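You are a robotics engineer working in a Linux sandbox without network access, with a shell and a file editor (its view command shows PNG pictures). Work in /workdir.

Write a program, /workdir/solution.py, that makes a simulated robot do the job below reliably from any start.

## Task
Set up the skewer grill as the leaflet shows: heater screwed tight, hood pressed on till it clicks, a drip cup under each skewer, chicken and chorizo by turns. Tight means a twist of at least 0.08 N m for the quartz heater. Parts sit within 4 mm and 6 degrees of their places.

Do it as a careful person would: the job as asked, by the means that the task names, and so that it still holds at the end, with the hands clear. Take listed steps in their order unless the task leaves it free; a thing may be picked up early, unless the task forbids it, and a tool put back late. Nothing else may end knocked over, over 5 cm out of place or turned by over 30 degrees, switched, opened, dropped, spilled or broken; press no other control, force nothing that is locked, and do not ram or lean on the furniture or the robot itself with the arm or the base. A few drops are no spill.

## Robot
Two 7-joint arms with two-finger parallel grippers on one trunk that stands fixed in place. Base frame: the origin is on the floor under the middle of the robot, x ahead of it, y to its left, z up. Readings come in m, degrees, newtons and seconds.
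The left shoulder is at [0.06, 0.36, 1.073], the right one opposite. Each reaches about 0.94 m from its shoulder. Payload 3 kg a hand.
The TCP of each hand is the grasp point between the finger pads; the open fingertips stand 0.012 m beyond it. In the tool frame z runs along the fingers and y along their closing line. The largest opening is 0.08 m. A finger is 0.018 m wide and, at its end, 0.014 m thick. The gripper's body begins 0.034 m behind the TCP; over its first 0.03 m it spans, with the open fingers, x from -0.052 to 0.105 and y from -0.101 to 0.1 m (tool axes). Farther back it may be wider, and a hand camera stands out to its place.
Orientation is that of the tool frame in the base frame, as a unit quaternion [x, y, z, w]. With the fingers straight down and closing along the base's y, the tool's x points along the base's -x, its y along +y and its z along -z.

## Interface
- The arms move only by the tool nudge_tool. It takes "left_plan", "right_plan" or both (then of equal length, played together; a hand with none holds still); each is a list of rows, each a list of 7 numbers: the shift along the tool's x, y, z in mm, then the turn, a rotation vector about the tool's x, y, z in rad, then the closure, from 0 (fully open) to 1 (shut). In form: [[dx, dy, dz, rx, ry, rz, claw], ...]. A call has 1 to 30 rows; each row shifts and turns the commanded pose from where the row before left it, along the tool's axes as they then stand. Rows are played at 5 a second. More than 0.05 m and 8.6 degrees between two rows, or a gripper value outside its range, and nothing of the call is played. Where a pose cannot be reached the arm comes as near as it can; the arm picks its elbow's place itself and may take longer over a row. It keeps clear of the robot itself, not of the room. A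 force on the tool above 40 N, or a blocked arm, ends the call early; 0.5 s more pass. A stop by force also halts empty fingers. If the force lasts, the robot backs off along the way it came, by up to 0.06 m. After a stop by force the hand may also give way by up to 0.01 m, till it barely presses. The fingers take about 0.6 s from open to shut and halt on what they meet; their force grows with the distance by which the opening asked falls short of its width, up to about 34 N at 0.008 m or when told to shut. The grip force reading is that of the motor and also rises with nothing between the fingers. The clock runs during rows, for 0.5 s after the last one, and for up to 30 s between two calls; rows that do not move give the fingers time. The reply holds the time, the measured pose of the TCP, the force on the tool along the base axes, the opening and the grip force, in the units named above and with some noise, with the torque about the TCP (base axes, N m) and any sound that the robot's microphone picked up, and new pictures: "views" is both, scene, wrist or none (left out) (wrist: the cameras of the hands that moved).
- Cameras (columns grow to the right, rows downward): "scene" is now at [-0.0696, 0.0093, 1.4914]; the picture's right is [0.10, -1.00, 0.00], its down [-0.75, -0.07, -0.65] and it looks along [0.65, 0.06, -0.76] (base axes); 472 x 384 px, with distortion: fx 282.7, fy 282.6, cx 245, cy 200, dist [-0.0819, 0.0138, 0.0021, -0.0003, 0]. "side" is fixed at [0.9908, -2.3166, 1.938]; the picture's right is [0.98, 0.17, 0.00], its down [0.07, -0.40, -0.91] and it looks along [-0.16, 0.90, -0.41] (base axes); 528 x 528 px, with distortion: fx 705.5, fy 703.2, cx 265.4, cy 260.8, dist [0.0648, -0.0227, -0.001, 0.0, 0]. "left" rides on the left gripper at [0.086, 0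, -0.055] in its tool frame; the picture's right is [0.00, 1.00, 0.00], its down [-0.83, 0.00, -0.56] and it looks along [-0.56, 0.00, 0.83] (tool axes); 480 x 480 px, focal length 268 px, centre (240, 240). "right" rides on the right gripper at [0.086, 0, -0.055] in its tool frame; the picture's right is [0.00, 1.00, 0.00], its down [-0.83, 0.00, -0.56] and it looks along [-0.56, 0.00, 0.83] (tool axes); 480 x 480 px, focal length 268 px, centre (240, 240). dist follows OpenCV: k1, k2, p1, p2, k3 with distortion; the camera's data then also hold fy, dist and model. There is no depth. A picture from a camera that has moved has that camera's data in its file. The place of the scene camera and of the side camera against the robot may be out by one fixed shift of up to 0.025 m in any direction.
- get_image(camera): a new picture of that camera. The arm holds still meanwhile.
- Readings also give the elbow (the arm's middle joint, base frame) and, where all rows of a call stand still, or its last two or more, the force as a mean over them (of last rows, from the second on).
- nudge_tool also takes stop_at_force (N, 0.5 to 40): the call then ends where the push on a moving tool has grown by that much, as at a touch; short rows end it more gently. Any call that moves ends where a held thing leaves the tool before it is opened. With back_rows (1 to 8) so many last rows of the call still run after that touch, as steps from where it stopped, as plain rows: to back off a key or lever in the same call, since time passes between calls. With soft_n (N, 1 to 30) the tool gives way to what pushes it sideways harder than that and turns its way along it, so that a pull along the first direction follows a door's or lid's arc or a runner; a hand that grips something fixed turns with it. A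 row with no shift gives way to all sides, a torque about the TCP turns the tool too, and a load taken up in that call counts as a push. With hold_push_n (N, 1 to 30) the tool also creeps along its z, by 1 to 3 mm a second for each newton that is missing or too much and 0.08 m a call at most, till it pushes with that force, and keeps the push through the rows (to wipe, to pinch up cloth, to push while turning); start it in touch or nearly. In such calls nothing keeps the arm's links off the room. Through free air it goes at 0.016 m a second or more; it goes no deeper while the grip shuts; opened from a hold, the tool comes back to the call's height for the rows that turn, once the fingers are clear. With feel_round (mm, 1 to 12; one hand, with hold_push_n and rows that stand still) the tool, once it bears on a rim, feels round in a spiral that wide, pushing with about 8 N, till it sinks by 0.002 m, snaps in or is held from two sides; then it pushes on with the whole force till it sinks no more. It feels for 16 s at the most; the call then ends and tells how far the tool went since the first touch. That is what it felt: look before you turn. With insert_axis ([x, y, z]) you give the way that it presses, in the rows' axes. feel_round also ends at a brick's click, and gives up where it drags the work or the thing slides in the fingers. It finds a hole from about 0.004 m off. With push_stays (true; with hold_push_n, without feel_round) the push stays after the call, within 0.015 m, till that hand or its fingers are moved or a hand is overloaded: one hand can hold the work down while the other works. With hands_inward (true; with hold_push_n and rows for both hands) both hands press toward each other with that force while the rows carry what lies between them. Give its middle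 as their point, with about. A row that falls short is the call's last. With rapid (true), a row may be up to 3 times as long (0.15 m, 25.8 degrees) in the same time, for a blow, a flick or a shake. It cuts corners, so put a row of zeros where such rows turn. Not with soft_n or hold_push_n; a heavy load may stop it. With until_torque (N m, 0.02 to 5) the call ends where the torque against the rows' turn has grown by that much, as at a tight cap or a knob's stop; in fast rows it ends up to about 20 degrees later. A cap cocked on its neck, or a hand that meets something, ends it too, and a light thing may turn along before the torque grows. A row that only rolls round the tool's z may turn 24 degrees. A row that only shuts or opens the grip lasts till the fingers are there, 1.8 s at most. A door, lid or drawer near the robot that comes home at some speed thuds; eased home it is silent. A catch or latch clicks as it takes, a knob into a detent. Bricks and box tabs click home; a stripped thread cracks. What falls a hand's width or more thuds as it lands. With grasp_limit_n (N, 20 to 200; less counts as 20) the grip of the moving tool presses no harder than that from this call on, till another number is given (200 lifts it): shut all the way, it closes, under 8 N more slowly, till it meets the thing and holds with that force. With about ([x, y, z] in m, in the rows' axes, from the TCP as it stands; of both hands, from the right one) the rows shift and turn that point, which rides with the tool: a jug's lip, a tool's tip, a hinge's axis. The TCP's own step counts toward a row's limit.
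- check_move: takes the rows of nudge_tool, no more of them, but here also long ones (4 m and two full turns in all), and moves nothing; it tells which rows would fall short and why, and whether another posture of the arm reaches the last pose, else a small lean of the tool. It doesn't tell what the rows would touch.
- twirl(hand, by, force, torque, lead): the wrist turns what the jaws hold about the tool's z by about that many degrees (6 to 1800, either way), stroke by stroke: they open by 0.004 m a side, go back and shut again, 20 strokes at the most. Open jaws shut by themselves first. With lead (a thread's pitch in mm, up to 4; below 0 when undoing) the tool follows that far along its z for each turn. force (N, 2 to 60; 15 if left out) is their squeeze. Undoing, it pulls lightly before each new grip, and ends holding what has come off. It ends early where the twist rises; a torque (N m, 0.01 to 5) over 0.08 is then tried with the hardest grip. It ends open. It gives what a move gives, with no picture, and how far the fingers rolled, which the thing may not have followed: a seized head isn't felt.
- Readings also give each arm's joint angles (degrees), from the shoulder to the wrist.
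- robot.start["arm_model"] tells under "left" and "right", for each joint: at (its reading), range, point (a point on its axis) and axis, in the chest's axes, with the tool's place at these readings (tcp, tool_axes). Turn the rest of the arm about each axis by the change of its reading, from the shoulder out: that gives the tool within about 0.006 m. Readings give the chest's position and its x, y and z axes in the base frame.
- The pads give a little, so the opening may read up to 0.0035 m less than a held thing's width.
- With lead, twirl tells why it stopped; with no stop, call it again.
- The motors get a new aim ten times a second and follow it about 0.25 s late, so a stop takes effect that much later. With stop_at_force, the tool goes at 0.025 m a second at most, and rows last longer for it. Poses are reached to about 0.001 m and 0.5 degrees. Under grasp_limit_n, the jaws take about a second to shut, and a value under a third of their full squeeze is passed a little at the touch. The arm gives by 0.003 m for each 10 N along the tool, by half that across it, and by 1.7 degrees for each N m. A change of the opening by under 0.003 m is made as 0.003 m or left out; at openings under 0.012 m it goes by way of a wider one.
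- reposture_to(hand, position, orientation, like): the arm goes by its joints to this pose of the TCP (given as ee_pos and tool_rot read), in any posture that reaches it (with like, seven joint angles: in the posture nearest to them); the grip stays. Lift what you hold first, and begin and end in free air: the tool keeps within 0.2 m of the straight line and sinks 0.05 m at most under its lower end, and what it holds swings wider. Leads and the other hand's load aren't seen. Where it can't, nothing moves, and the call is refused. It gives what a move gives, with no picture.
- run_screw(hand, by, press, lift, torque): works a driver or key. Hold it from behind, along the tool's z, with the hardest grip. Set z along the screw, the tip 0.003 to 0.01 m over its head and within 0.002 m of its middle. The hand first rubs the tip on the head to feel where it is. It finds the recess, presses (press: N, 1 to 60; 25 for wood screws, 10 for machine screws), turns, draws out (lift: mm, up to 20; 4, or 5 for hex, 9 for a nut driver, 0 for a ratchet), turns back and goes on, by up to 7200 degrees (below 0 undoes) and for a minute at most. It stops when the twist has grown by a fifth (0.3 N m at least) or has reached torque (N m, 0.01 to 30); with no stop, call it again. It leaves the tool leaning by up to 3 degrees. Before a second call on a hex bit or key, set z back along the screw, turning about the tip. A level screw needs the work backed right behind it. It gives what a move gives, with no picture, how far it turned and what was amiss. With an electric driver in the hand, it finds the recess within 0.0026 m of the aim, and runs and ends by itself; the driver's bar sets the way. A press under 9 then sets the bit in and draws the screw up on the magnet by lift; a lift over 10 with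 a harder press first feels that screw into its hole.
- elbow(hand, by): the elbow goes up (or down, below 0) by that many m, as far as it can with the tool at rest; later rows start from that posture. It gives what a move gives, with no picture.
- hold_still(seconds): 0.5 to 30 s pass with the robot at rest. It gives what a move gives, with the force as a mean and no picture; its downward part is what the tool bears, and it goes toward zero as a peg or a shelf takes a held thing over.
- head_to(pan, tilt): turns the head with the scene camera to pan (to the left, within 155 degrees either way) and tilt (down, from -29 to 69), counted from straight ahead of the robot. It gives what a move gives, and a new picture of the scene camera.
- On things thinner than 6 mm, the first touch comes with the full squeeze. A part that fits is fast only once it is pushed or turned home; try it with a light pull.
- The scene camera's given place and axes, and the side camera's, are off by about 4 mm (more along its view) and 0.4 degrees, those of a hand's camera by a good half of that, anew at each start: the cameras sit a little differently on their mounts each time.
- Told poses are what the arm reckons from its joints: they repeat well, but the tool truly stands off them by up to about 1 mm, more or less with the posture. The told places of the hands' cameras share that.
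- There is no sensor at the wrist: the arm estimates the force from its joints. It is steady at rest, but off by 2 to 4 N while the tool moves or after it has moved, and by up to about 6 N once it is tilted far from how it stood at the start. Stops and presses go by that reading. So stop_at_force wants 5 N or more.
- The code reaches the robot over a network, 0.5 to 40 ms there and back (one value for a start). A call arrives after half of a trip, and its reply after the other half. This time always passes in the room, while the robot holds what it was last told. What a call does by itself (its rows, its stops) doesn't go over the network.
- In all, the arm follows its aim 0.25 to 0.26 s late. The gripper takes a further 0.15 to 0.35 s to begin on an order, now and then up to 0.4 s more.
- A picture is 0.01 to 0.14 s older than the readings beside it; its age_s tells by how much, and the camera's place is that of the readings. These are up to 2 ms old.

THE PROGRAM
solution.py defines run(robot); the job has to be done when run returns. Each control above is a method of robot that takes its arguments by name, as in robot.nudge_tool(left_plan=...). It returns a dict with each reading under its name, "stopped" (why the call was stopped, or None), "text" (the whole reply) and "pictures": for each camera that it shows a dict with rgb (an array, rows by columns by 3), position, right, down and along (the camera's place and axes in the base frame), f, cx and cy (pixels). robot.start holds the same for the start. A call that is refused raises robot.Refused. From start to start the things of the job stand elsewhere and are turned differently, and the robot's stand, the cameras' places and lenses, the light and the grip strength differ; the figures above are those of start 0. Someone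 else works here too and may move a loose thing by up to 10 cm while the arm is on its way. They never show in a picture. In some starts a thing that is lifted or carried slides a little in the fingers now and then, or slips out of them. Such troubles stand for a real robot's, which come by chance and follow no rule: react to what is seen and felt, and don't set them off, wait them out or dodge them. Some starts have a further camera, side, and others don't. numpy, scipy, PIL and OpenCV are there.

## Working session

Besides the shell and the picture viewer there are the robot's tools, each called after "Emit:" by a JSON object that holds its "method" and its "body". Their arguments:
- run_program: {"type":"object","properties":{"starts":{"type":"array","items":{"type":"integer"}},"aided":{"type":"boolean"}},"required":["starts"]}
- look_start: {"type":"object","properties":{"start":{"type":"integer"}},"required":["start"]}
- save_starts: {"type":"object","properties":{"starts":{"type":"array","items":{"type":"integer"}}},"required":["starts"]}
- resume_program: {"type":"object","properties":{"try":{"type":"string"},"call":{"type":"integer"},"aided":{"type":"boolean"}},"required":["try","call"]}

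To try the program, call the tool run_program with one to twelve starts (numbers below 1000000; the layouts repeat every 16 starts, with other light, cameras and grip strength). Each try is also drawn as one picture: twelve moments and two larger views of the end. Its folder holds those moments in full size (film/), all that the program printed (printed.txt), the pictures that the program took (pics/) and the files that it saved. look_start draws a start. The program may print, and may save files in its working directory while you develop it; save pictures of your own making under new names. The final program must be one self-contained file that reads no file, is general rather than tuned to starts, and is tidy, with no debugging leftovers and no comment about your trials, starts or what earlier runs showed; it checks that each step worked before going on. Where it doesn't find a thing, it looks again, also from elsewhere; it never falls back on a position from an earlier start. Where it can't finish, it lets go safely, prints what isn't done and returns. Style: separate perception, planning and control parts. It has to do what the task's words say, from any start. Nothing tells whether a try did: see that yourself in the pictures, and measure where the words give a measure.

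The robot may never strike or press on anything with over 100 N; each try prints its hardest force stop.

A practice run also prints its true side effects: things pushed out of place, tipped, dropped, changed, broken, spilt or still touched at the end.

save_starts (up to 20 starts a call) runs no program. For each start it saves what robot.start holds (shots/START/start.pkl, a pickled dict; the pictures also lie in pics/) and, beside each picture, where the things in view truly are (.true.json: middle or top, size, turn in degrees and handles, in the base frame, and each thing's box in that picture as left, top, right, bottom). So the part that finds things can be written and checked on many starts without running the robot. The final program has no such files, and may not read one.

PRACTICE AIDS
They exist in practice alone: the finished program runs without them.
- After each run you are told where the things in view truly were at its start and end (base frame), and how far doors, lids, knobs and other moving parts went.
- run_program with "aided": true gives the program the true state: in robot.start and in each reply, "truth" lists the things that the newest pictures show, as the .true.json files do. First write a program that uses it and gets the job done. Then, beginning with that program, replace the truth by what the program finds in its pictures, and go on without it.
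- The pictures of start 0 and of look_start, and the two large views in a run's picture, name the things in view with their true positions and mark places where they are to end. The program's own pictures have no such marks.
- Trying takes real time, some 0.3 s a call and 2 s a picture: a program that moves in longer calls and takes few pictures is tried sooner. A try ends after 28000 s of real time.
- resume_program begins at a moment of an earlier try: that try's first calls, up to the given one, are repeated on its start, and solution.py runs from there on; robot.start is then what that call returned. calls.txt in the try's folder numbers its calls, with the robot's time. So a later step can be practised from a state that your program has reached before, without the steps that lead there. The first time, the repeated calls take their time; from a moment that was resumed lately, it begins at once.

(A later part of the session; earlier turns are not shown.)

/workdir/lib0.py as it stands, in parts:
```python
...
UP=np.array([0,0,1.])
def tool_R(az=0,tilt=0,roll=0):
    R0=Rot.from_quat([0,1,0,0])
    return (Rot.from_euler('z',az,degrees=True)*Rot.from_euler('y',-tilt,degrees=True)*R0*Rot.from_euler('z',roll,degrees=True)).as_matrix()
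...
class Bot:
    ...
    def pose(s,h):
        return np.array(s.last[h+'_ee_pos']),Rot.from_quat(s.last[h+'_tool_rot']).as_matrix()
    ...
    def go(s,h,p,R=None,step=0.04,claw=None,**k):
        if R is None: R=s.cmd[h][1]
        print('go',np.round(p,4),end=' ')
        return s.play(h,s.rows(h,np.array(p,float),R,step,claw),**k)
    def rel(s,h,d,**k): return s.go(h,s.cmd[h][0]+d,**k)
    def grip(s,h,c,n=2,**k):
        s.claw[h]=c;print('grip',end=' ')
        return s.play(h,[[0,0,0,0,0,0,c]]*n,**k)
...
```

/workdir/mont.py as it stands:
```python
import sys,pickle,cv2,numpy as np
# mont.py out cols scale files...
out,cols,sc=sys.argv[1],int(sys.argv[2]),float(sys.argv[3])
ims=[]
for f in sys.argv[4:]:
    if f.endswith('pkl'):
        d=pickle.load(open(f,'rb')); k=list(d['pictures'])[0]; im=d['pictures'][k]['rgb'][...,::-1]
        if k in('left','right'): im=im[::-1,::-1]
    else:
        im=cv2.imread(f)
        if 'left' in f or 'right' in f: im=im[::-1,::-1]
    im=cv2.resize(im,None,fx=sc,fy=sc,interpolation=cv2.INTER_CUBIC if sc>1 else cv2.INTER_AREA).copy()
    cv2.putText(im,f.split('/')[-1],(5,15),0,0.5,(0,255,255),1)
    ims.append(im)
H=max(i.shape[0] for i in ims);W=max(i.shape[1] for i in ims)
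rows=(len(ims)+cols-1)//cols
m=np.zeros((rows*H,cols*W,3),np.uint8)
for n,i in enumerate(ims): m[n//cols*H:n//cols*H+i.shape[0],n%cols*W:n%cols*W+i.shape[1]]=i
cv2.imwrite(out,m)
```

Emit:
{"method": "resume_program", "body": {"try": "004_start0", "call": 36, "aided": true}}

```text
start 0: the program ran to its end; ended at 231 s after 85 calls; force stops 0; side effects: none; picture: runs/006_start0/film.png
truly, at the start (base frame, m): red grill base middle [0.712, -0.048, 0.779], turned -83.0 degrees; slotted heater guard middle [0.951, 0.162, 0.81], turned -89.0 degrees; drip cup middle [0.655, 0.143, 0.748], turned -70.0 degrees; chicken skewer middle [0.755, -0.251, 0.84], turned 148.0 degrees; drip cup middle [0.7, 0.23, 0.748], turned -76.0 degrees; chorizo skewer middle [0.824, -0.251, 0.84], turned -59.0 degrees; drip cup middle [0.586, 0.228, 0.748], turned -112.0 degrees; chicken skewer middle [0.754, -0.322, 0.84], turned 27.0 degrees; drip cup middle [0.798, 0.141, 0.748], turned -105.0 degrees; chorizo skewer middle [0.826, -0.319, 0.84], turned -163.0 degrees; drip cup middle [0.82, 0.231, 0.748], turned -89.0 degrees; chicken skewer middle [0.755, -0.39, 0.84], turned -23.0 degrees; drip cup middle [0.685, 0.309, 0.748], turned -84.0 degrees; chorizo skewer middle [0.823, -0.389, 0.84], turned -103.0 degrees; quartz heater middle [0.914, 0.103, 0.804], turned -94.0 degrees; guard hood middle [0.882, 0.36, 0.76], turned -51.0 degrees
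truly, at the end (base frame, m): red grill base middle [0.712, -0.048, 0.779], turned -83.0 degrees; slotted heater guard middle [0.711, -0.047, 0.854], turned -108.0 degrees; drip cup middle [0.643, -0.017, 0.792], turned -70.0 degrees; chicken skewer middle [0.758, -0.251, 0.84], turned 145.0 degrees; drip cup middle [0.7, 0.23, 0.748], turned -76.0 degrees; chorizo skewer middle [0.824, -0.251, 0.84], turned -59.0 degrees; drip cup middle [0.586, 0.228, 0.748], turned -112.0 degrees; chicken skewer middle [0.754, -0.322, 0.84], turned 27.0 degrees; drip cup middle [0.798, 0.141, 0.748], turned -105.0 degrees; chorizo skewer middle [0.826, -0.319, 0.84], turned -163.0 degrees; drip cup middle [0.82, 0.231, 0.748], turned -89.0 degrees; chicken skewer middle [0.755, -0.39, 0.84], turned -23.0 degrees; drip cup middle [0.685, 0.309, 0.748], turned -84.0 degrees; chorizo skewer middle [0.823, -0.389, 0.84], turned -103.0 degrees; quartz heater middle [0.712, -0.048, 0.848], turned 76.0 degrees; guard hood middle [0.711, -0.047, 0.936], turned -83.0 degrees
04, 0.02] w 0.0 23.1 [8.0, 7.6, 12.4, 126.8, -11.3, 26.3, 18.8] None {}
go [ 0.642  -0.0183  0.99  ] right 219.6 [0.6424, -0.0183, 0.9894] err [ 0.4  0.  -0.6] [-0.3 -0.  -0.2] F [-0.8, -1.0, -0.6] T [0.03, -0.07, -0.04] w 0.0 23.5 [19.3, 19.6, 12.5, 110.9, -21.1, 32.8, 36.6] None {}
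grip right 220.5 [0.6423, -0.0183, 0.9898] err [ 0.3  0.  -0.2] [-0.1 -0.1 -0.1] F [-0.7, -0.8, -0.7] T [0.01, -0.01, -0.07] w 0.0 23.4 [19.2, 19.5, 12.5, 111.0, -21.0, 32.6, 36.5] None {}
   TRUTH s4 {'name': 'chicken skewer', 'centre': [0.758, -0.251, 0.84], 'size': [0.028, 0.027, 0.172], 'yaw': 145.0, 'tilt': 3, 'foot_top_z': [0.753, 0.927]}
   TRUTH s4 {'name': 'chicken skewer', 'centre': [0.754, -0.322, 0.84], 'size': [0.028, 0.027, 0.172], 'yaw': 27.0, 'tilt': 1, 'foot_top_z': [0.754, 0.926]}
   TRUTH s4 {'name': 'chicken skewer', 'centre': [0.755, -0.39, 0.84], 'size': [0.028, 0.027, 0.172], 'yaw': -23.0, 'tilt': 1, 'foot_top_z': [0.754, 0.926]}
go [ 0.642  -0.0183  0.93  ] right 227.7 [0.6407, -0.0189, 0.9294] err [-1.3 -0.6 -0.6] [-0.2 -0.1 -0.1] F [-0.6, -0.6, 0.1] T [0.15, 0.07, 0.07] w 0.0 23.0 [21.1, 24.9, 9.8, 112.5, -25.2, 26.0, 40.5] None {}
   TRUTH s5 {'name': 'chicken skewer', 'centre': [0.758, -0.251, 0.84], 'size': [0.028, 0.027, 0.172], 'yaw': 145.0, 'tilt': 3, 'foot_top_z': [0.753, 0.927]}
   TRUTH s5 {'name': 'chicken skewer', 'centre': [0.754, -0.322, 0.84], 'size': [0.028, 0.027, 0.172], 'yaw': 27.0, 'tilt': 1, 'foot_top_z': [0.754, 0.926]}
   TRUTH s5 {'name': 'chicken skewer', 'centre': [0.755, -0.39, 0.84], 'size': [0.028, 0.027, 0.172], 'yaw': -23.0, 'tilt': 1, 'foot_top_z': [0.754, 0.926]}
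grip right 229.2 [0.6407, -0.0188, 0.9295] err [-1.3 -0.5 -0.5] [-0.2 -0.1 -0.1] F [-0.6, -0.7, 0.2] T [0.16, 0.07, 0.06] w 0.0401 0.1 [21.1, 24.9, 9.8, 112.5, -25.2, 26.0, 40.5] None {}
go [ 0.642  -0.0183  0.99  ] right 230.6 [0.6406, -0.0189, 0.9895] err [-1.4 -0.6 -0.5] [-0.1 -0.  -0.1] F [-0.1, -1.1, -1.4] T [0.18, 0.13, -0.21] w 0.0401 0.1 [19.5, 19.3, 12.2, 111.4, -20.9, 32.5, 36.5] None {}
   TRUTH s6 {'name': 'chicken skewer', 'centre': [0.758, -0.251, 0.84], 'size': [0.028, 0.027, 0.172], 'yaw': 145.0, 'tilt': 3, 'foot_top_z': [0.753, 0.927]}
   TRUTH s6 {'name': 'chicken skewer', 'centre': [0.754, -0.322, 0.84], 'size': [0.028, 0.027, 0.172], 'yaw': 27.0, 'tilt': 1, 'foot_top_z': [0.754, 0.926]}
   TRUTH s6 {'name': 'chicken skewer', 'centre': [0.755, -0.39, 0.84], 'size': [0.028, 0.027, 0.172], 'yaw': -23.0, 'tilt': 1, 'foot_top_z': [0.754, 0.926]}
```

```bash
cd /workdir; R=$(ls -d runs/* | tail -1); sed -e "s/'size[^]]*]//; s/the force on the tool changed.*got//; s/ T \[[^]]*]//" $R/printed.txt | grep -v '^grip.* 0\.[0-9] \[' | head -62 | cut -c1-260;  python3 mont.py v/a.png 4 1 $R/g?.pkl $R/o?.pkl; python3 mont.py v/b.png 4 1 $R/c?.pkl $R/s?.pkl
```

```text
go [ 0.7115 -0.0475  1.0021] right 119.7 [0.7115, -0.0474, 1.0014] err [ 0.   0.1 -0.7] [ 0.1  0.1 -0. ] F [0.7, -1.0, -0.4] w 0.0486 0.1 [9.2, 37.7, 23.0, 76.8, -15.2, 69.2, -53.8] None {}
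go [ 0.55 -0.3   1.1 ] right 122.8 [0.5507, -0.3005, 1.0996] err [ 0.7 -0.5 -0.4] [ 0.2 -0.1  0.2] F [0.1, 0.2, -0.1] w 0.0486 0.2 [-5.0, -10.7, 11.2, 126.2, 2.5, 64.1, 4.7] None {}
go [0.8912 0.1753 0.9194] left 125.2 [0.89, 0.1748, 0.9182] err [-1.2 -0.5 -1.2] [ 0.2  0.1 -0.1] F [2.1, 1.6, 0.6] w 0.0714 0.0 [11.1, 53.6, 0.5, 80.6, -9.7, -4.1, 8.5] None {}
go [0.951 0.162 0.868] left 128.0 [0.9496, 0.1626, 0.8676] err [-1.4  0.6 -0.4] [ 0.2  0.1 -0.1] F [2.0, 1.2, -0.6] w 0.0714 0.1 [10.3, 76.7, 3.7, 45.0, -8.7, 8.5, 4.8] None {}
grip left 130.9 [0.9501, 0.1625, 0.8681] err [-0.9  0.5  0.1] [ 0.1  0.  -0.1] F [2.1, 1.7, -0.2] w 0.0459 33.8 [10.3, 77.0, 3.8, 44.5, -8.7, 8.6, 4.7] None {}
   TRUTH g2 {'name': 'slotted heater guard', 'centre': [0.951, 0.162, 0.81], , 'yaw': -89.0, 'tilt': 0, 'foot_top_z': [0.74, 0.88]}
go [0.951 0.162 1.058] left 133.5 [0.9505, 0.1613, 1.0571] err [-0.5 -0.7 -0.9] [ 0.1  0.1 -0.1] F [3.2, -1.1, 0.0] w 0.0459 33.6 [9.5, 56.4, 5.3, 54.1, -8.0, 19.8, 3.9] None {}
   TRUTH g3 {'name': 'slotted heater guard', 'centre': [0.951, 0.161, 0.999], , 'yaw': -89.0, 'tilt': 0, 'foot_top_z': [0.929, 1.069]}
go [ 0.712 -0.048  1.058] left 136.6 [0.7112, -0.0474, 1.059] err [-0.8  0.6  1. ] [ 0.1 -0.1  0.1] F [2.1, -0.5, -1.8] w 0.0459 34.1 [28.0, 26.1, 2.6, 105.7, -13.5, -1.9, 11.4] None {}
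grip left 137.5 [0.7117, -0.0483, 1.0584] err [-0.3 -0.3  0.4] [ 0.1 -0.  -0.1] F [2.4, -0.5, -2.2] w 0.0459 34.0 [27.9, 26.3, 2.8, 105.5, -13.5, -1.8, 11.3] None {}
   TRUTH g4 {'name': 'slotted heater guard', 'centre': [0.713, -0.049, 1.001], , 'yaw': -108.0, 'tilt': 0, 'foot_top_z': [0.93, 1.071]}
go [ 0.712 -0.048  0.938] left 142.8 [0.7118, -0.0479, 0.9399] err [-0.2  0.1  1.9] [ 0.  -0.1  0. ] F [0.9, -0.1, -1.6] w 0.0459 33.9 [33.7, 38.8, -4.3, 105.1, -12.1, -14.2, 12.6] None {}
   TRUTH g5 {'name': 'slotted heater guard', 'centre': [0.713, -0.048, 0.882], , 'yaw': -108.0, 'tilt': 0, 'foot_top_z': [0.812, 0.952]}
go [ 0.712 -0.048  0.903] left 146.9 [0.7105, -0.0479, 0.9117] err [-1.5  0.1  8.7] [ 0.1 -0.  -0.1] F [1.1, -0.4, -0.5] w 0.0459 33.9 [34.5, 42.1, -5.1, 104.3, -11.3, -16.7, 12.5] stopped in row 18 (left hand):  {}
   TRUTH g6 {'name': 'slotted heater guard', 'centre': [0.711, -0.048, 0.854], , 'yaw': -108.0, 'tilt': 0, 'foot_top_z': [0.784, 0.924]}
go [ 0.6715 -0.0235  0.9503] left 149.3 [0.6716, -0.023, 0.951] err [0.1 0.5 0.7] [-0.1 -0.1 -0. ] F [3.2, -0.6, 1.1] w 0.0717 0.1 [36.0, 31.5, -6.6, 116.7, -11.2, -18.6, 12.0] None {}
   TRUTH g7 {'name': 'slotted heater guard', 'centre': [0.711, -0.048, 0.854], , 'yaw': -108.0, 'tilt': 0, 'foot_top_z': [0.784, 0.924]}
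go [0.75 0.25 1.  ] left 151.4 [0.7499, 0.2506, 0.9998] err [-0.1  0.6 -0.2] [-0.3  0.2 -0.1] F [1.7, 0.4, -1.0] w 0.0717 0.0 [10.5, 21.6, -1.3, 106.3, -4.4, 32.6, 12.7] None {}
go [0.882 0.36  0.833] left 153.1 [0.8824, 0.3596, 0.8328] err [ 0.4 -0.4 -0.2] [-0.3  0.4 -0.1] F [1.2, 1.0, -0.1] w 0.0558 0.0 [-0.5, 59.3, 0.8, 67.7, -0.4, 33.4, 0.0] None {}
go [0.882 0.36  0.773] left 156.9 [0.8825, 0.36, 0.7721] err [ 0.5  0.  -0.9] [-0.3  0.2 -0.1] F [1.3, 0.7, -0.6] w 0.0558 0.2 [-0.5, 66.8, 0.7, 63.4, -0.4, 30.0, 0.0] None {}
grip left 159.6 [0.8826, 0.36, 0.7731] err [0.6 0.  0.1] [-0.2  0.2 -0. ] F [2.3, 0.4, 0.9] w 0.0207 33.9 [-0.5, 66.6, 0.6, 63.5, -0.4, 30.0, 0.0] None {}
   TRUTH o2 {'name': 'guard hood', 'centre': [0.882, 0.36, 0.76], , 'yaw': -51.0, 'tilt': 0, 'foot_top_z': [0.74, 0.78]}
go [0.882 0.36  0.983] left 162.3 [0.8823, 0.3596, 0.9821] err [ 0.3 -0.4 -0.9] [-0.2  0.3 -0. ] F [2.9, 1.2, -0.5] w 0.0207 33.9 [-0.5, 46.4, 0.7, 68.0, -0.3, 45.9, 0.1] None {}
   TRUTH o3 {'name': 'guard hood', 'centre': [0.882, 0.36, 0.969], , 'yaw': -51.0, 'tilt': 0, 'foot_top_z': [0.949, 0.989]}
go [ 0.712 -0.048  0.983] left 166.4 [0.7129, -0.048, 0.9829] err [ 0.9  0.  -0.1] [-0.2  0.1  0.1] F [1.5, 0.2, -0.9] w 0.0207 34.0 [23.6, 35.3, 10.2, 87.7, -8.7, 37.5, 5.0] None {}
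grip left 167.3 [0.7128, -0.0482, 0.983] err [ 0.8 -0.2  0. ] [-0.4  0.1  0.1] F [1.1, 0.1, -0.8] w 0.0207 34.0 [23.6, 35.3, 10.2, 87.7, -8.6, 37.5, 4.9] None {}
   TRUTH o4 {'name': 'guard hood', 'centre': [0.712, -0.048, 0.97], , 'yaw': -83.0, 'tilt': 0, 'foot_top_z': [0.95, 0.99]}
go [ 0.712 -0.048  0.943] left 171.9 [0.7122, -0.0483, 0.9504] err [ 0.2 -0.3  7.4] [-0.3  0.1  0.2] F [2.2, -1.1, -0.3] w 0.0207 34.5 [23.9, 37.7, 9.7, 88.8, -9.2, 34.1, 5.4] stopped in row 21 (left hand):  {}
   TRUTH o5 {'name': 'guard hood', 'centre': [0.712, -0.048, 0.937], , 'yaw': -83.0, 'tilt': 0, 'foot_top_z': [0.917, 0.958]}
go [ 0.7122 -0.0483  0.9304] left 177.1 [0.7126, -0.0481, 0.9492] err [ 0.4  0.2 18.8] [-0.2 -0.6 -0. ] F [3.7, -1.1, 2.0] w 0.0207 34.1 [24.1, 37.7, 9.5, 89.2, -9.5, 33.2, 5.6] stopped in row 21 (left hand):  {'heard': 'snap'}
ead pan, tilt: [5.6, 49.2]
heard: snap
stopped in row 21 (left hand): 
   TRUTH o6 {'name': 'guard hood', 'centre': [0.712, -0.048, 0.936], , 'yaw': -83.0, 'tilt': 0, 'foot_top_z': [0.916, 0.956]}
go [ 0.7126 -0.0481  0.9522] left 178.0 [0.7118, -0.0483, 0.9506] err [-0.8 -0.2 -1.6] [ 0.4  0.5 -0.1] F [3.5, -1.2, -1.4] w 0.0207 34.2 [24.2, 37.7, 9.4, 88.8, -9.5, 34.2, 5.7] None {}
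go [ 0.6952 -0.0372  1.0086] left 180.6 [0.695, -0.0369, 1.0082] err [-0.2  0.3 -0.4] [ 0.4  0.5 -0.1] F [0.9, -0.2, -1.0] w 0.0558 0.0 [23.0, 29.7, 10.6, 92.9, -8.1, 37.9, 4.9] None {}
   TRUTH o7 {'name': 'guard hood', 'centre': [0.711, -0.047, 0.936], , 'yaw': -83.0, 'tilt': 0, 'foot_top_z': [0.916, 0.956]}
go [0.655 0.143 1.   ] left 182.2 [0.6556, 0.1442, 1.0012] err [0.6 1.2 1.2] [0.1 0.6 0. ] F [-0.1, 1.1, -1.2] w 0.0558 0.0 [12.8, 12.8, 7.3, 117.3, -2.6, 35.7, 1.6] None {}
go [0.655 0.143 0.816] left 183.7 [0.6533, 0.1441, 0.8178] err [-1.7  1.1  1.8] [ 0.2  0.6 -0.1] F [2.4, -1.0, 0.7] w 0.0717 0.0 [15.4, 32.7, 4.0, 119.0, -7.2, 14.1, 5.2] None {}
go [0.655 0.143 0.756] left 187.5 [0.6531, 0.1444, 0.7574] err [-1.9  1.4  1.4] [0.2 0.6 0. ] F [1.1, 0.6, -0.2] w 0.0717 0.1 [16.6, 41.0, 2.5, 116.1, -7.9, 8.7, 5.8] None {}
grip left 190.3 [0.653, 0.1448, 0.7573] err [-2.   1.8  1.3] [0.2 0.6 0. ] F [1.4, 0.7, 0.0] w 0.0517 19.9 [16.6, 41.0, 2.5, 116.1, -7.9, 8.6, 5.8] None {}
go [0.655 0.143 0.856] left 191.8 [0.6544, 0.1442, 0.8576] err [-0.6  1.2  1.6] [0.2 0.6 0. ] F [2.2, 0.1, -1.6] w 0.0517 20.4 [14.4, 27.7, 5.1, 119.7, -6.3, 18.5, 4.4] None {}
go [ 0.642  -0.0183  0.856 ] left 194.2 [0.6415, -0.0167, 0.8565] err [-0.5  1.6  0.5] [0.2 0.6 0. ] F [1.5, 0.2, 1.6] w 0.0517 20.1 [31.1, 35.6, 2.0, 105.1, -10.0, 25.6, 21.1] None {}
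go [ 0.642  -0.0183  0.841 ] left 194.9 [0.6409, -0.0173, 0.8424] err [-1.1  1.   1.4] [0.2 0.6 0. ] F [1.8, 0.0, 0.6] w 0.0517 19.7 [31.2, 37.2, 1.8, 104.8, -10.3, 24.2, 21.4] None {}
grip left 195.8 [0.6408, -0.017, 0.8421] err [-1.2  1.3  1.1] [0.2 0.6 0. ] F [1.8, 0.0, 0.2] w 0.0517 20.2 [31.2, 37.2, 1.8, 104.9, -10.2, 24.2, 21.4] None {}
   TRUTH c4 {'name': 'drip cup', 'centre': [0.643, -0.018, 0.833], , 'yaw': -70.0, 'tilt': 0, 'foot_top_z': [0.825, 0.841]}
   TRUTH c4 {'name': 'drip cup', 'centre': [0.7, 0.23, 0.748], , 'yaw': -76.0, 'tilt': 0, 'foot_top_z': [0.74, 0.756]}
   TRUTH c4 {'name': 'drip cup', 'centre': [0.586, 0.228, 0.748], , 'yaw': -112.0, 'tilt': 0, 'foot_top_z': [0.74, 0.756]}
   TRUTH c4 {'name': 'drip cup', 'centre': [0.798, 0.141, 0.748], , 'yaw': -105.0, 'tilt': 0, 'foot_top_z': [0.74, 0.756]}
   TRUTH c4 {'name': 'drip cup', 'centre': [0.82, 0.231, 0.748], , 'yaw': -89.0, 'tilt': 0, 'foot_top_z': [0.74, 0.756]}
   TRUTH c4 {'name': 'drip cup', 'centre': [0.685, 0.309, 0.748], , 'yaw': -84.0, 'tilt': 0, 'foot_top_z': [0.74, 0.756]}
go [ 0.642  -0.0183  0.791 ] left 201.1 [0.6408, -0.0169, 0.8013] err [-1.2  1.4 10.3] [0.2 0.6 0. ] F [1.2, -0.2, -0.1] w 0.0517 20.2 [31.7, 42.1, 1.1, 103.5, -10.8, 20.6, 22.0] stopped in row 24 (left hand):  {}
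   TRUTH c5 {'name': 'drip cup', 'centre': [0.643, -0.017, 0.792], , 'yaw': -70.0, 'tilt': 0, 'foot_top_z': [0.784, 0.8]}
   TRUTH c5 {'name': 'drip cup', 'centre': [0.7, 0.23, 0.748], , 'yaw': -76.0, 'tilt': 0, 'foot_top_z': [0.74, 0.756]}
   TRUTH c5 {'name': 'drip cup', 'centre': [0.586, 0.228, 0.748], , 'yaw': -112.0, 'tilt': 0, 'foot_top_z': [0.74, 0.756]}
   TRUTH c5 {'name': 'drip cup', 'centre': [0.798, 0.141, 0.748], , 'yaw': -105.0, 'tilt': 0, 'foot_top_z': [0.74, 0.756]}
   TRUTH c5 {'name': 'drip cup', 'centre': [0.82, 0.231, 0.748], , 'yaw': -89.0, 'tilt': 0, 'foot_top_z': [0.74, 0.756]}
   TRUTH c5 {'name': 'drip cup', 'centre': [0.685, 0.309, 0.748], , 'yaw': -84.0, 'tilt': 0, 'foot_top_z': [0.74, 0.756]}
go [ 0.6408 -0.0169  0.8613] left 203.5 [0.6401, -0.017, 0.861] err [-0.7 -0.1 -0.3] [0. 0. 0.] F [1.1, -1.8, -0.5] w 0.0636 0.1 [31.0, 35.0, 2.2, 105.4, -9.9, 25.9, 21.0] None {}
   TRUTH c6 {'name': 'drip cup', 'centre': [0.643, -0.017, 0.792], , 'yaw': -70.0, 'tilt': 0, 'foot_top_z': [0.784, 0.8]}
   TRUTH c6 {'name': 'drip cup', 'centre': [0.7, 0.23, 0.748], , 'yaw': -76.0, 'tilt': 0, 'foot_top_z': [0.74, 0.756]}
   TRUTH c6 {'name': 'drip cup', 'centre': [0.586, 0.228, 0.748], , 'yaw': -112.0, 'tilt': 0, 'foot_top_z': [0.74, 0.756]}
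```

View /workdir/v/a.png

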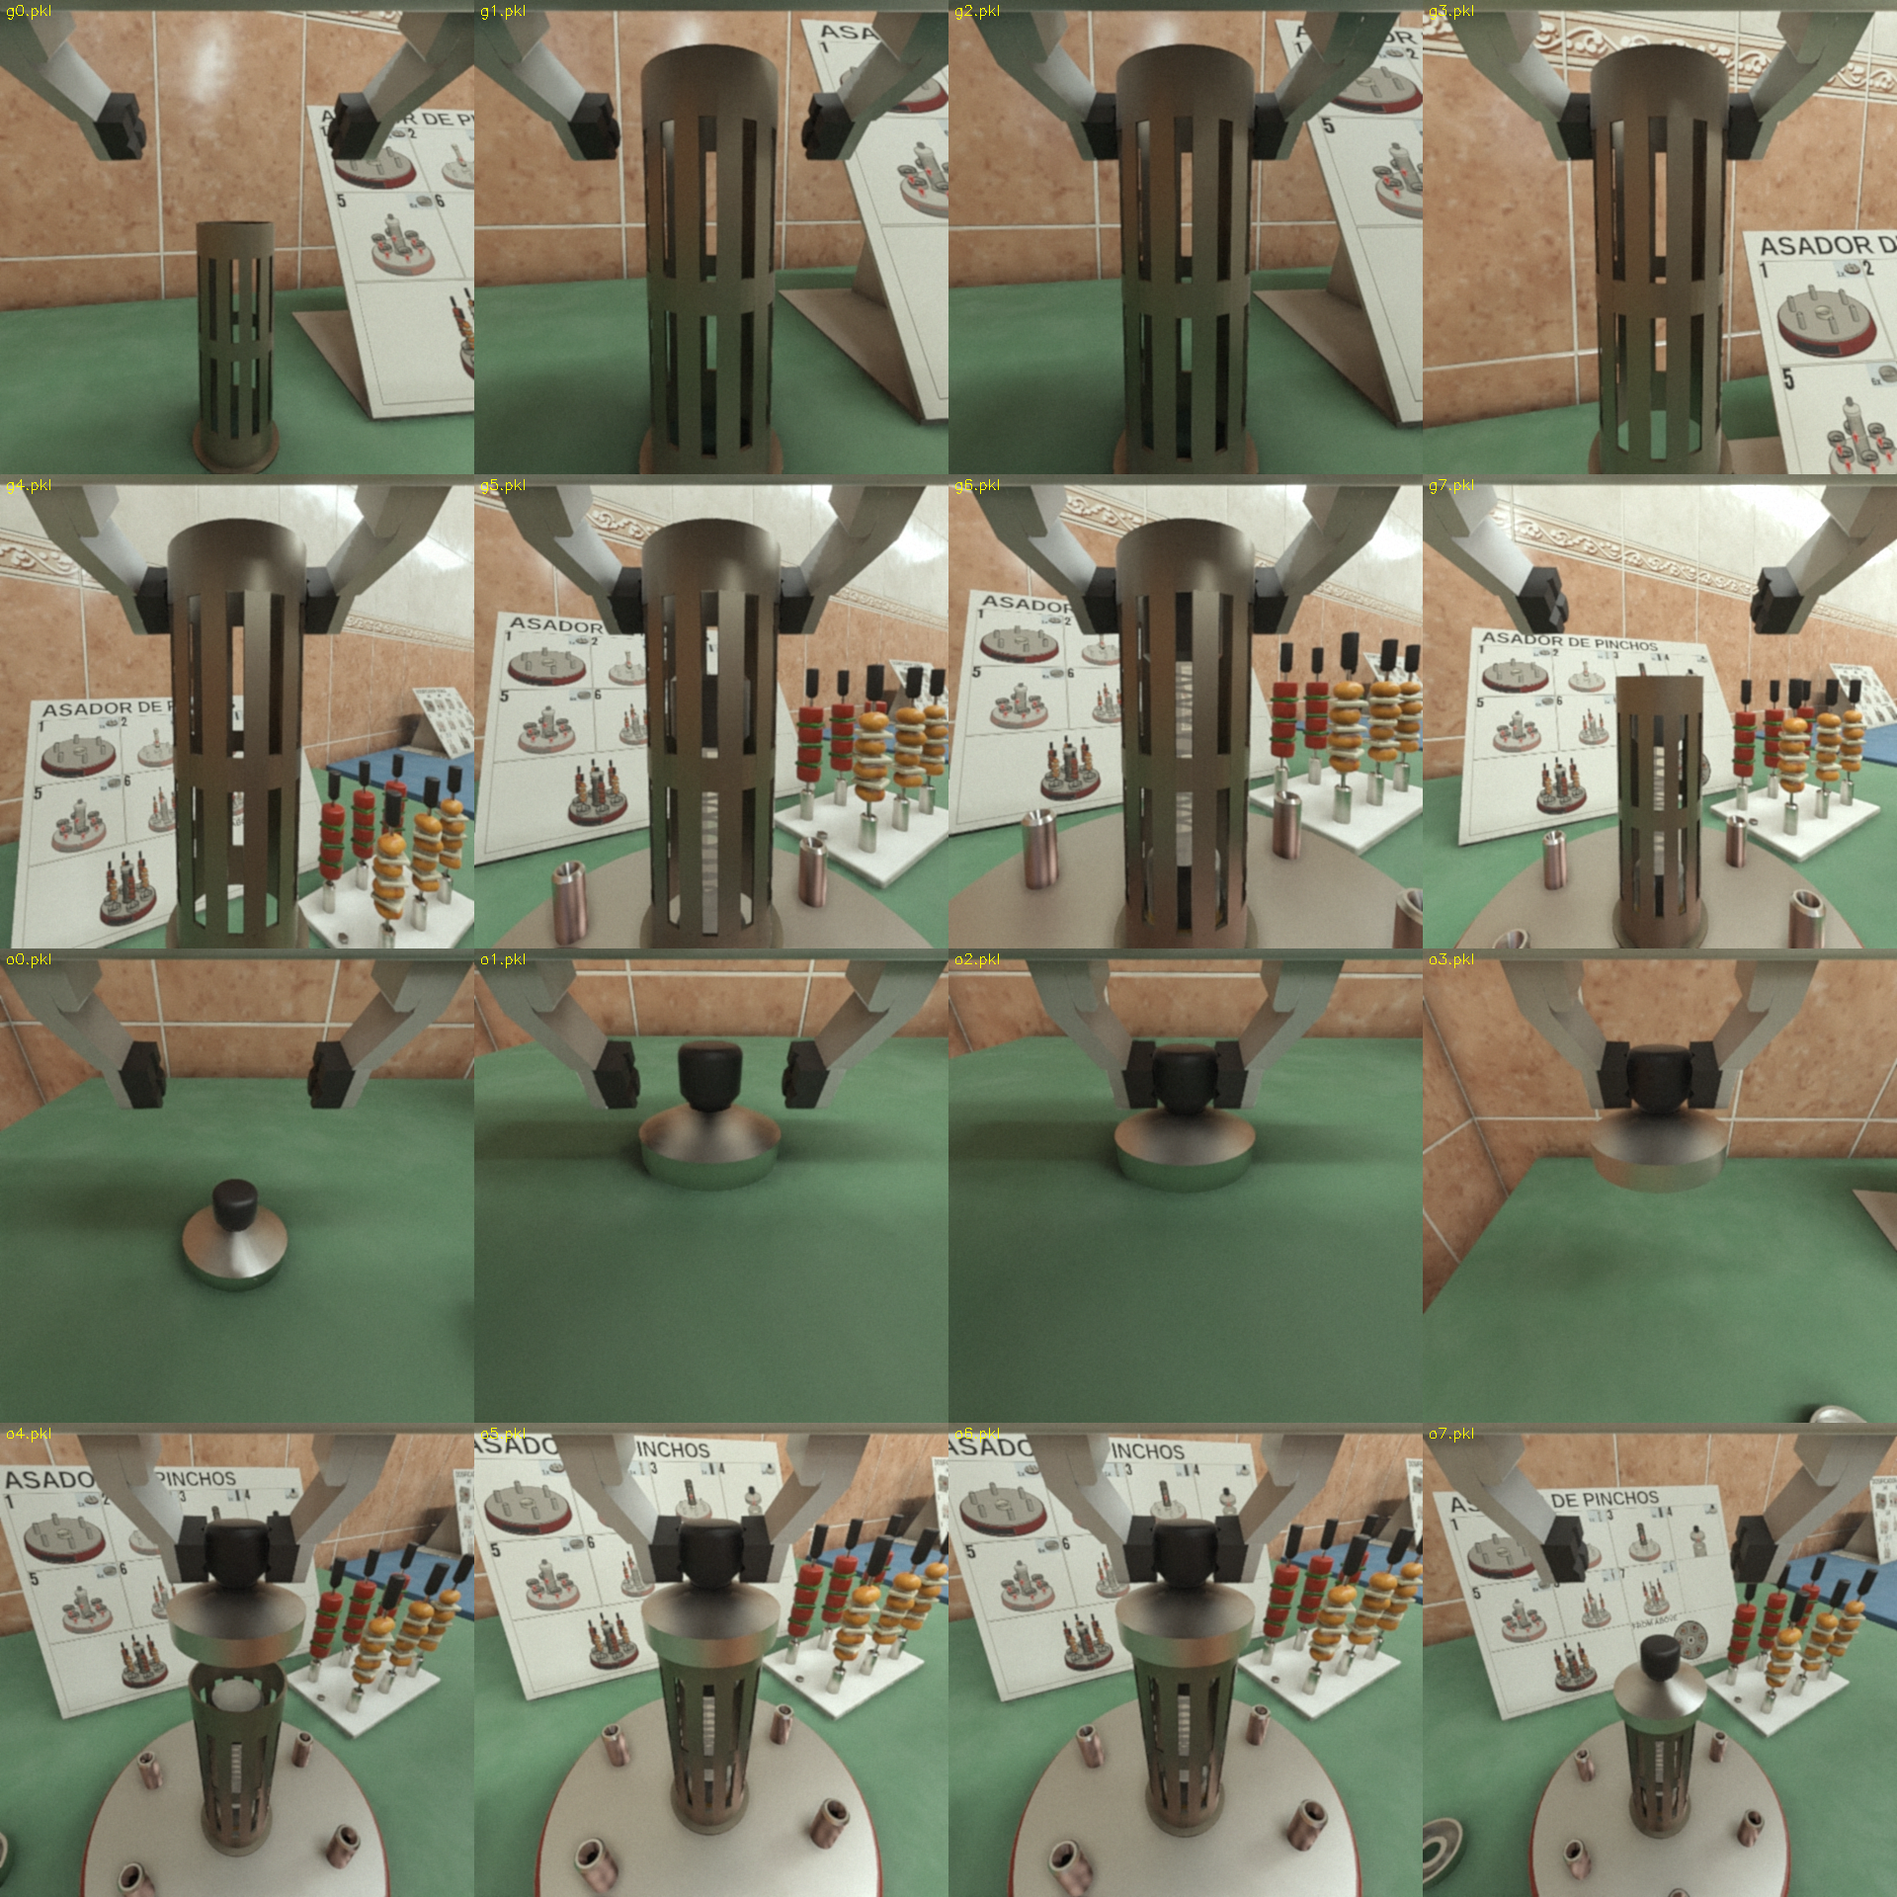

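View /workdir/v/b.png

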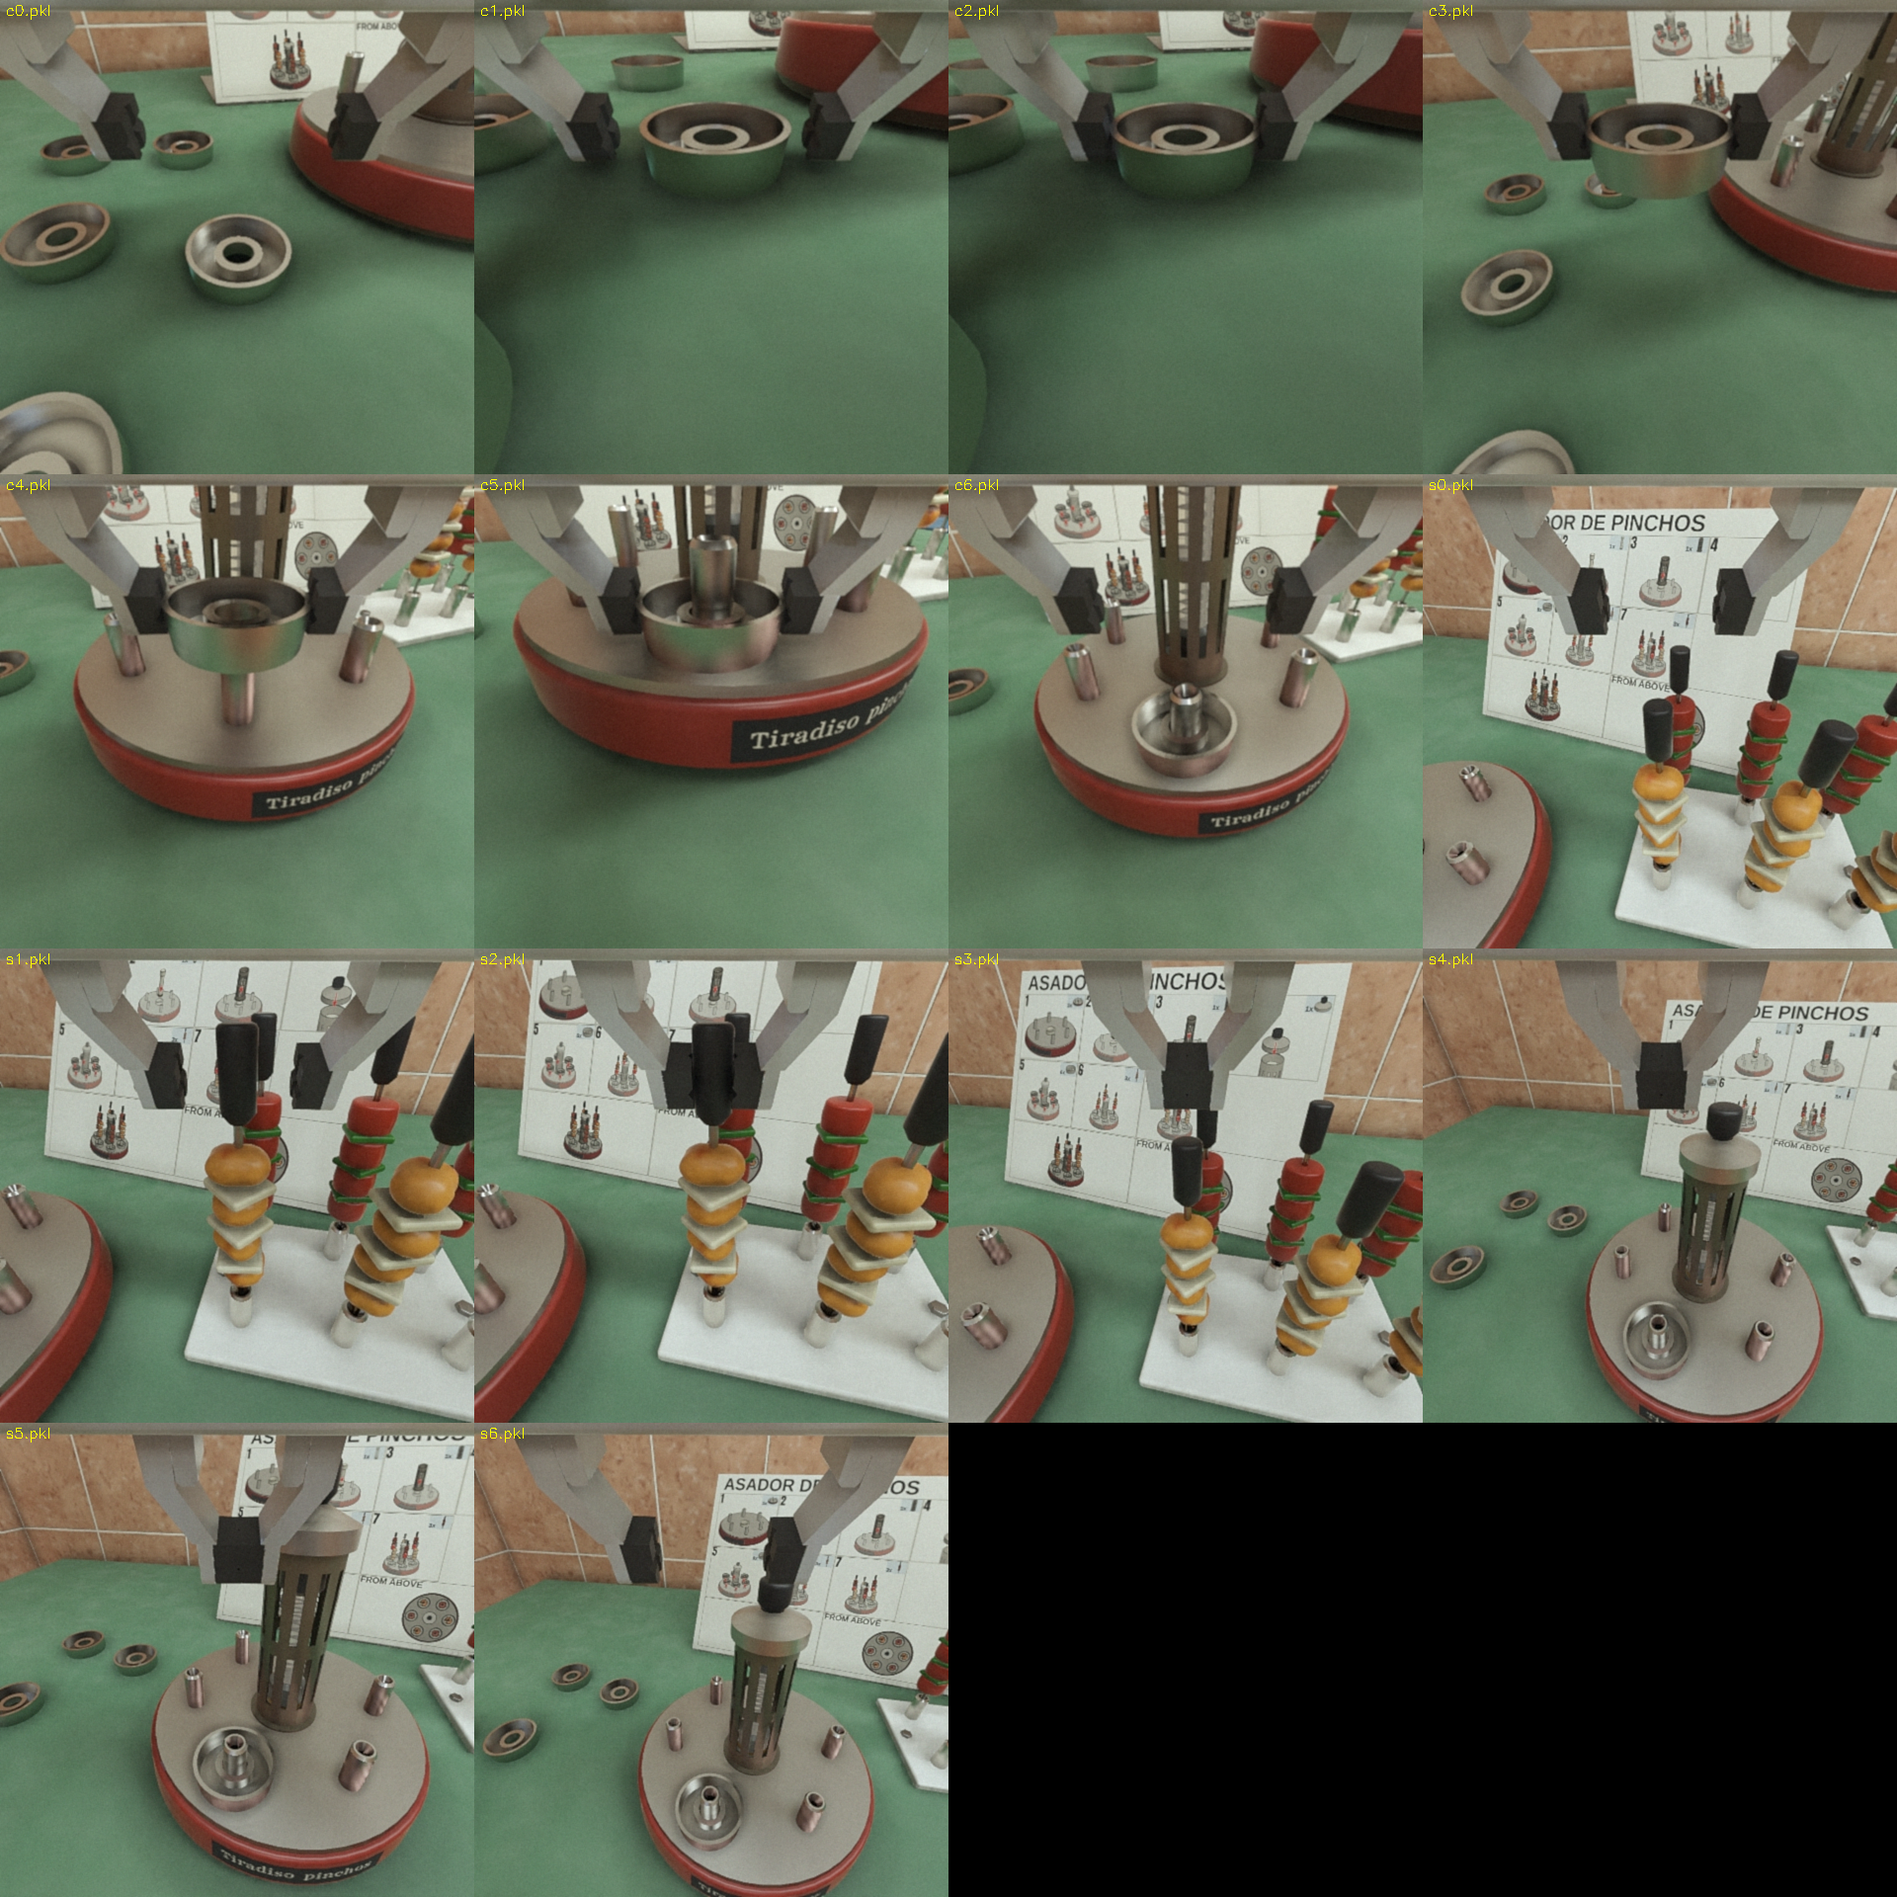

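```bash
cd /workdir; R=$(ls -d runs/* | tail -1); grep right $R/printed.txt | sed -n 3,11p | cut -c1-500
```

```text
go [ 0.755 -0.251  0.972] right 207.9 [0.7559, -0.2499, 0.9719] err [ 0.9  1.1 -0.1] [-0.1 -0.   0.6] F [-0.2, -0.8, 1.0] T [0.11, 0.18, -0.21] w 0.0405 0.1 [-1.5, 25.1, 11.1, 106.1, -7.8, 29.3, 3.3] None {}
grip right 208.8 [0.7557, -0.2499, 0.9714] err [ 0.7  1.1 -0.6] [ 0.  -0.2  0.5] F [-0.2, -0.9, 0.4] T [0.24, 0.27, -0.18] w 0.0405 0.1 [-1.5, 25.1, 11.1, 106.3, -7.8, 29.0, 3.4] None {}
go [ 0.755 -0.251  0.912] right 211.7 [0.7557, -0.2489, 0.9113] err [ 0.7  2.1 -0.7] [-0.1 -0.1  0.5] F [-0.1, -1.1, -0.5] T [0.15, 0.13, 0.09] w 0.0405 0.1 [-0.1, 30.8, 9.3, 107.1, -9.5, 22.5, 4.8] None {}
grip right 212.6 [0.7558, -0.249, 0.9117] err [ 0.8  2.  -0.3] [ 0.  -0.2  0.5] F [-0.1, -1.0, -0.4] T [0.14, 0.12, 0.09] w 0.0405 0.1 [-0.1, 30.8, 9.4, 107.1, -9.5, 22.5, 4.7] None {}
grip right 214.1 [0.7558, -0.2494, 0.9117] err [ 0.8  1.6 -0.3] [-0.1 -0.3  0.5] F [0.2, -1.5, -0.5] T [0.08, 0.14, 0.09] w 0.0139 34.0 [-0.1, 30.8, 9.3, 107.1, -9.6, 22.5, 4.8] None {}
go [ 0.755 -0.251  1.002] right 215.4 [0.7556, -0.2496, 0.9556] err [  0.6   1.4 -46.4] [ 0.  -0.4  0.5] F [-0.8, -1.8, -0.1] T [0.18, 0.02, -0.08] w 0.0 23.2 [-1.0, 26.5, 10.5, 106.7, -8.1, 27.1, 3.7] stopped in row 5 (right hand): the held thing left the tool; the commanded pose is now the measured one {}
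go [ 0.63  -0.15   1.002] right 217.7 [0.6306, -0.1501, 1.0016] err [ 0.6 -0.1 -0.4] [-0.1  0.1 -0. ] F [-0.2, -1.0, 0.1] T [0.17, 0.04, 0.02] w 0.0 23.1 [8.0, 7.6, 12.4, 126.8, -11.3, 26.3, 18.8] None {}
go [ 0.642  -0.0183  0.99  ] right 219.6 [0.6424, -0.0183, 0.9894] err [ 0.4  0.  -0.6] [-0.3 -0.  -0.2] F [-0.8, -1.0, -0.6] T [0.03, -0.07, -0.04] w 0.0 23.5 [19.3, 19.6, 12.5, 110.9, -21.1, 32.8, 36.6] None {}
grip right 220.5 [0.6423, -0.0183, 0.9898] err [ 0.3  0.  -0.2] [-0.1 -0.1 -0.1] F [-0.7, -0.8, -0.7] T [0.01, -0.01, -0.07] w 0.0 23.4 [19.2, 19.5, 12.5, 111.0, -21.0, 32.6, 36.5] None {}
```

```bash
cd /workdir; cat lib0.py > solution.py; cat >> solution.py <<'E'
def run(robot):
    b=Bot(robot);h='right'
    b.grip(h,1)
    def tq():
        v=[robot.hold_still(seconds=0.5)['right_torque'][2] for i in range(4)];return np.round(np.mean(v),3)
    def yaw(): return [(t['yaw'],t['centre']) for t in robot.get_image(camera=h)['truth'] if 'quartz' in t['name'] or 'base' in t['name']]
    a=0
    for d in [-10,-10,-20,10,10,5,5,4,3,3,3,3,3,3,3]:
        r=robot.nudge_tool(right_plan=[[0,0,0,0,0,np.radians(d/4),1]]*4);a+=d
        print(a,r['right_joint angles'][6],tq(),r.get('heard'),r['stopped'],yaw())
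    b.last=r;b.cmd[h]=b.pose(h)
    b.grip(h,0.3);b.rel(h,UP*0.06)
    b.go(h,[0.58,-0.12,0.96],tool_R(30,0),claw=1);b.go(h,[0.59,-0.118,0.768]);print(yaw())
    b.go(h,[0.615,-0.104,0.768],step=0.002,stop_at_force=15);print(yaw())
    b.go(h,[0.58,-0.12,0.8])
E
```

```text
(no output)
```

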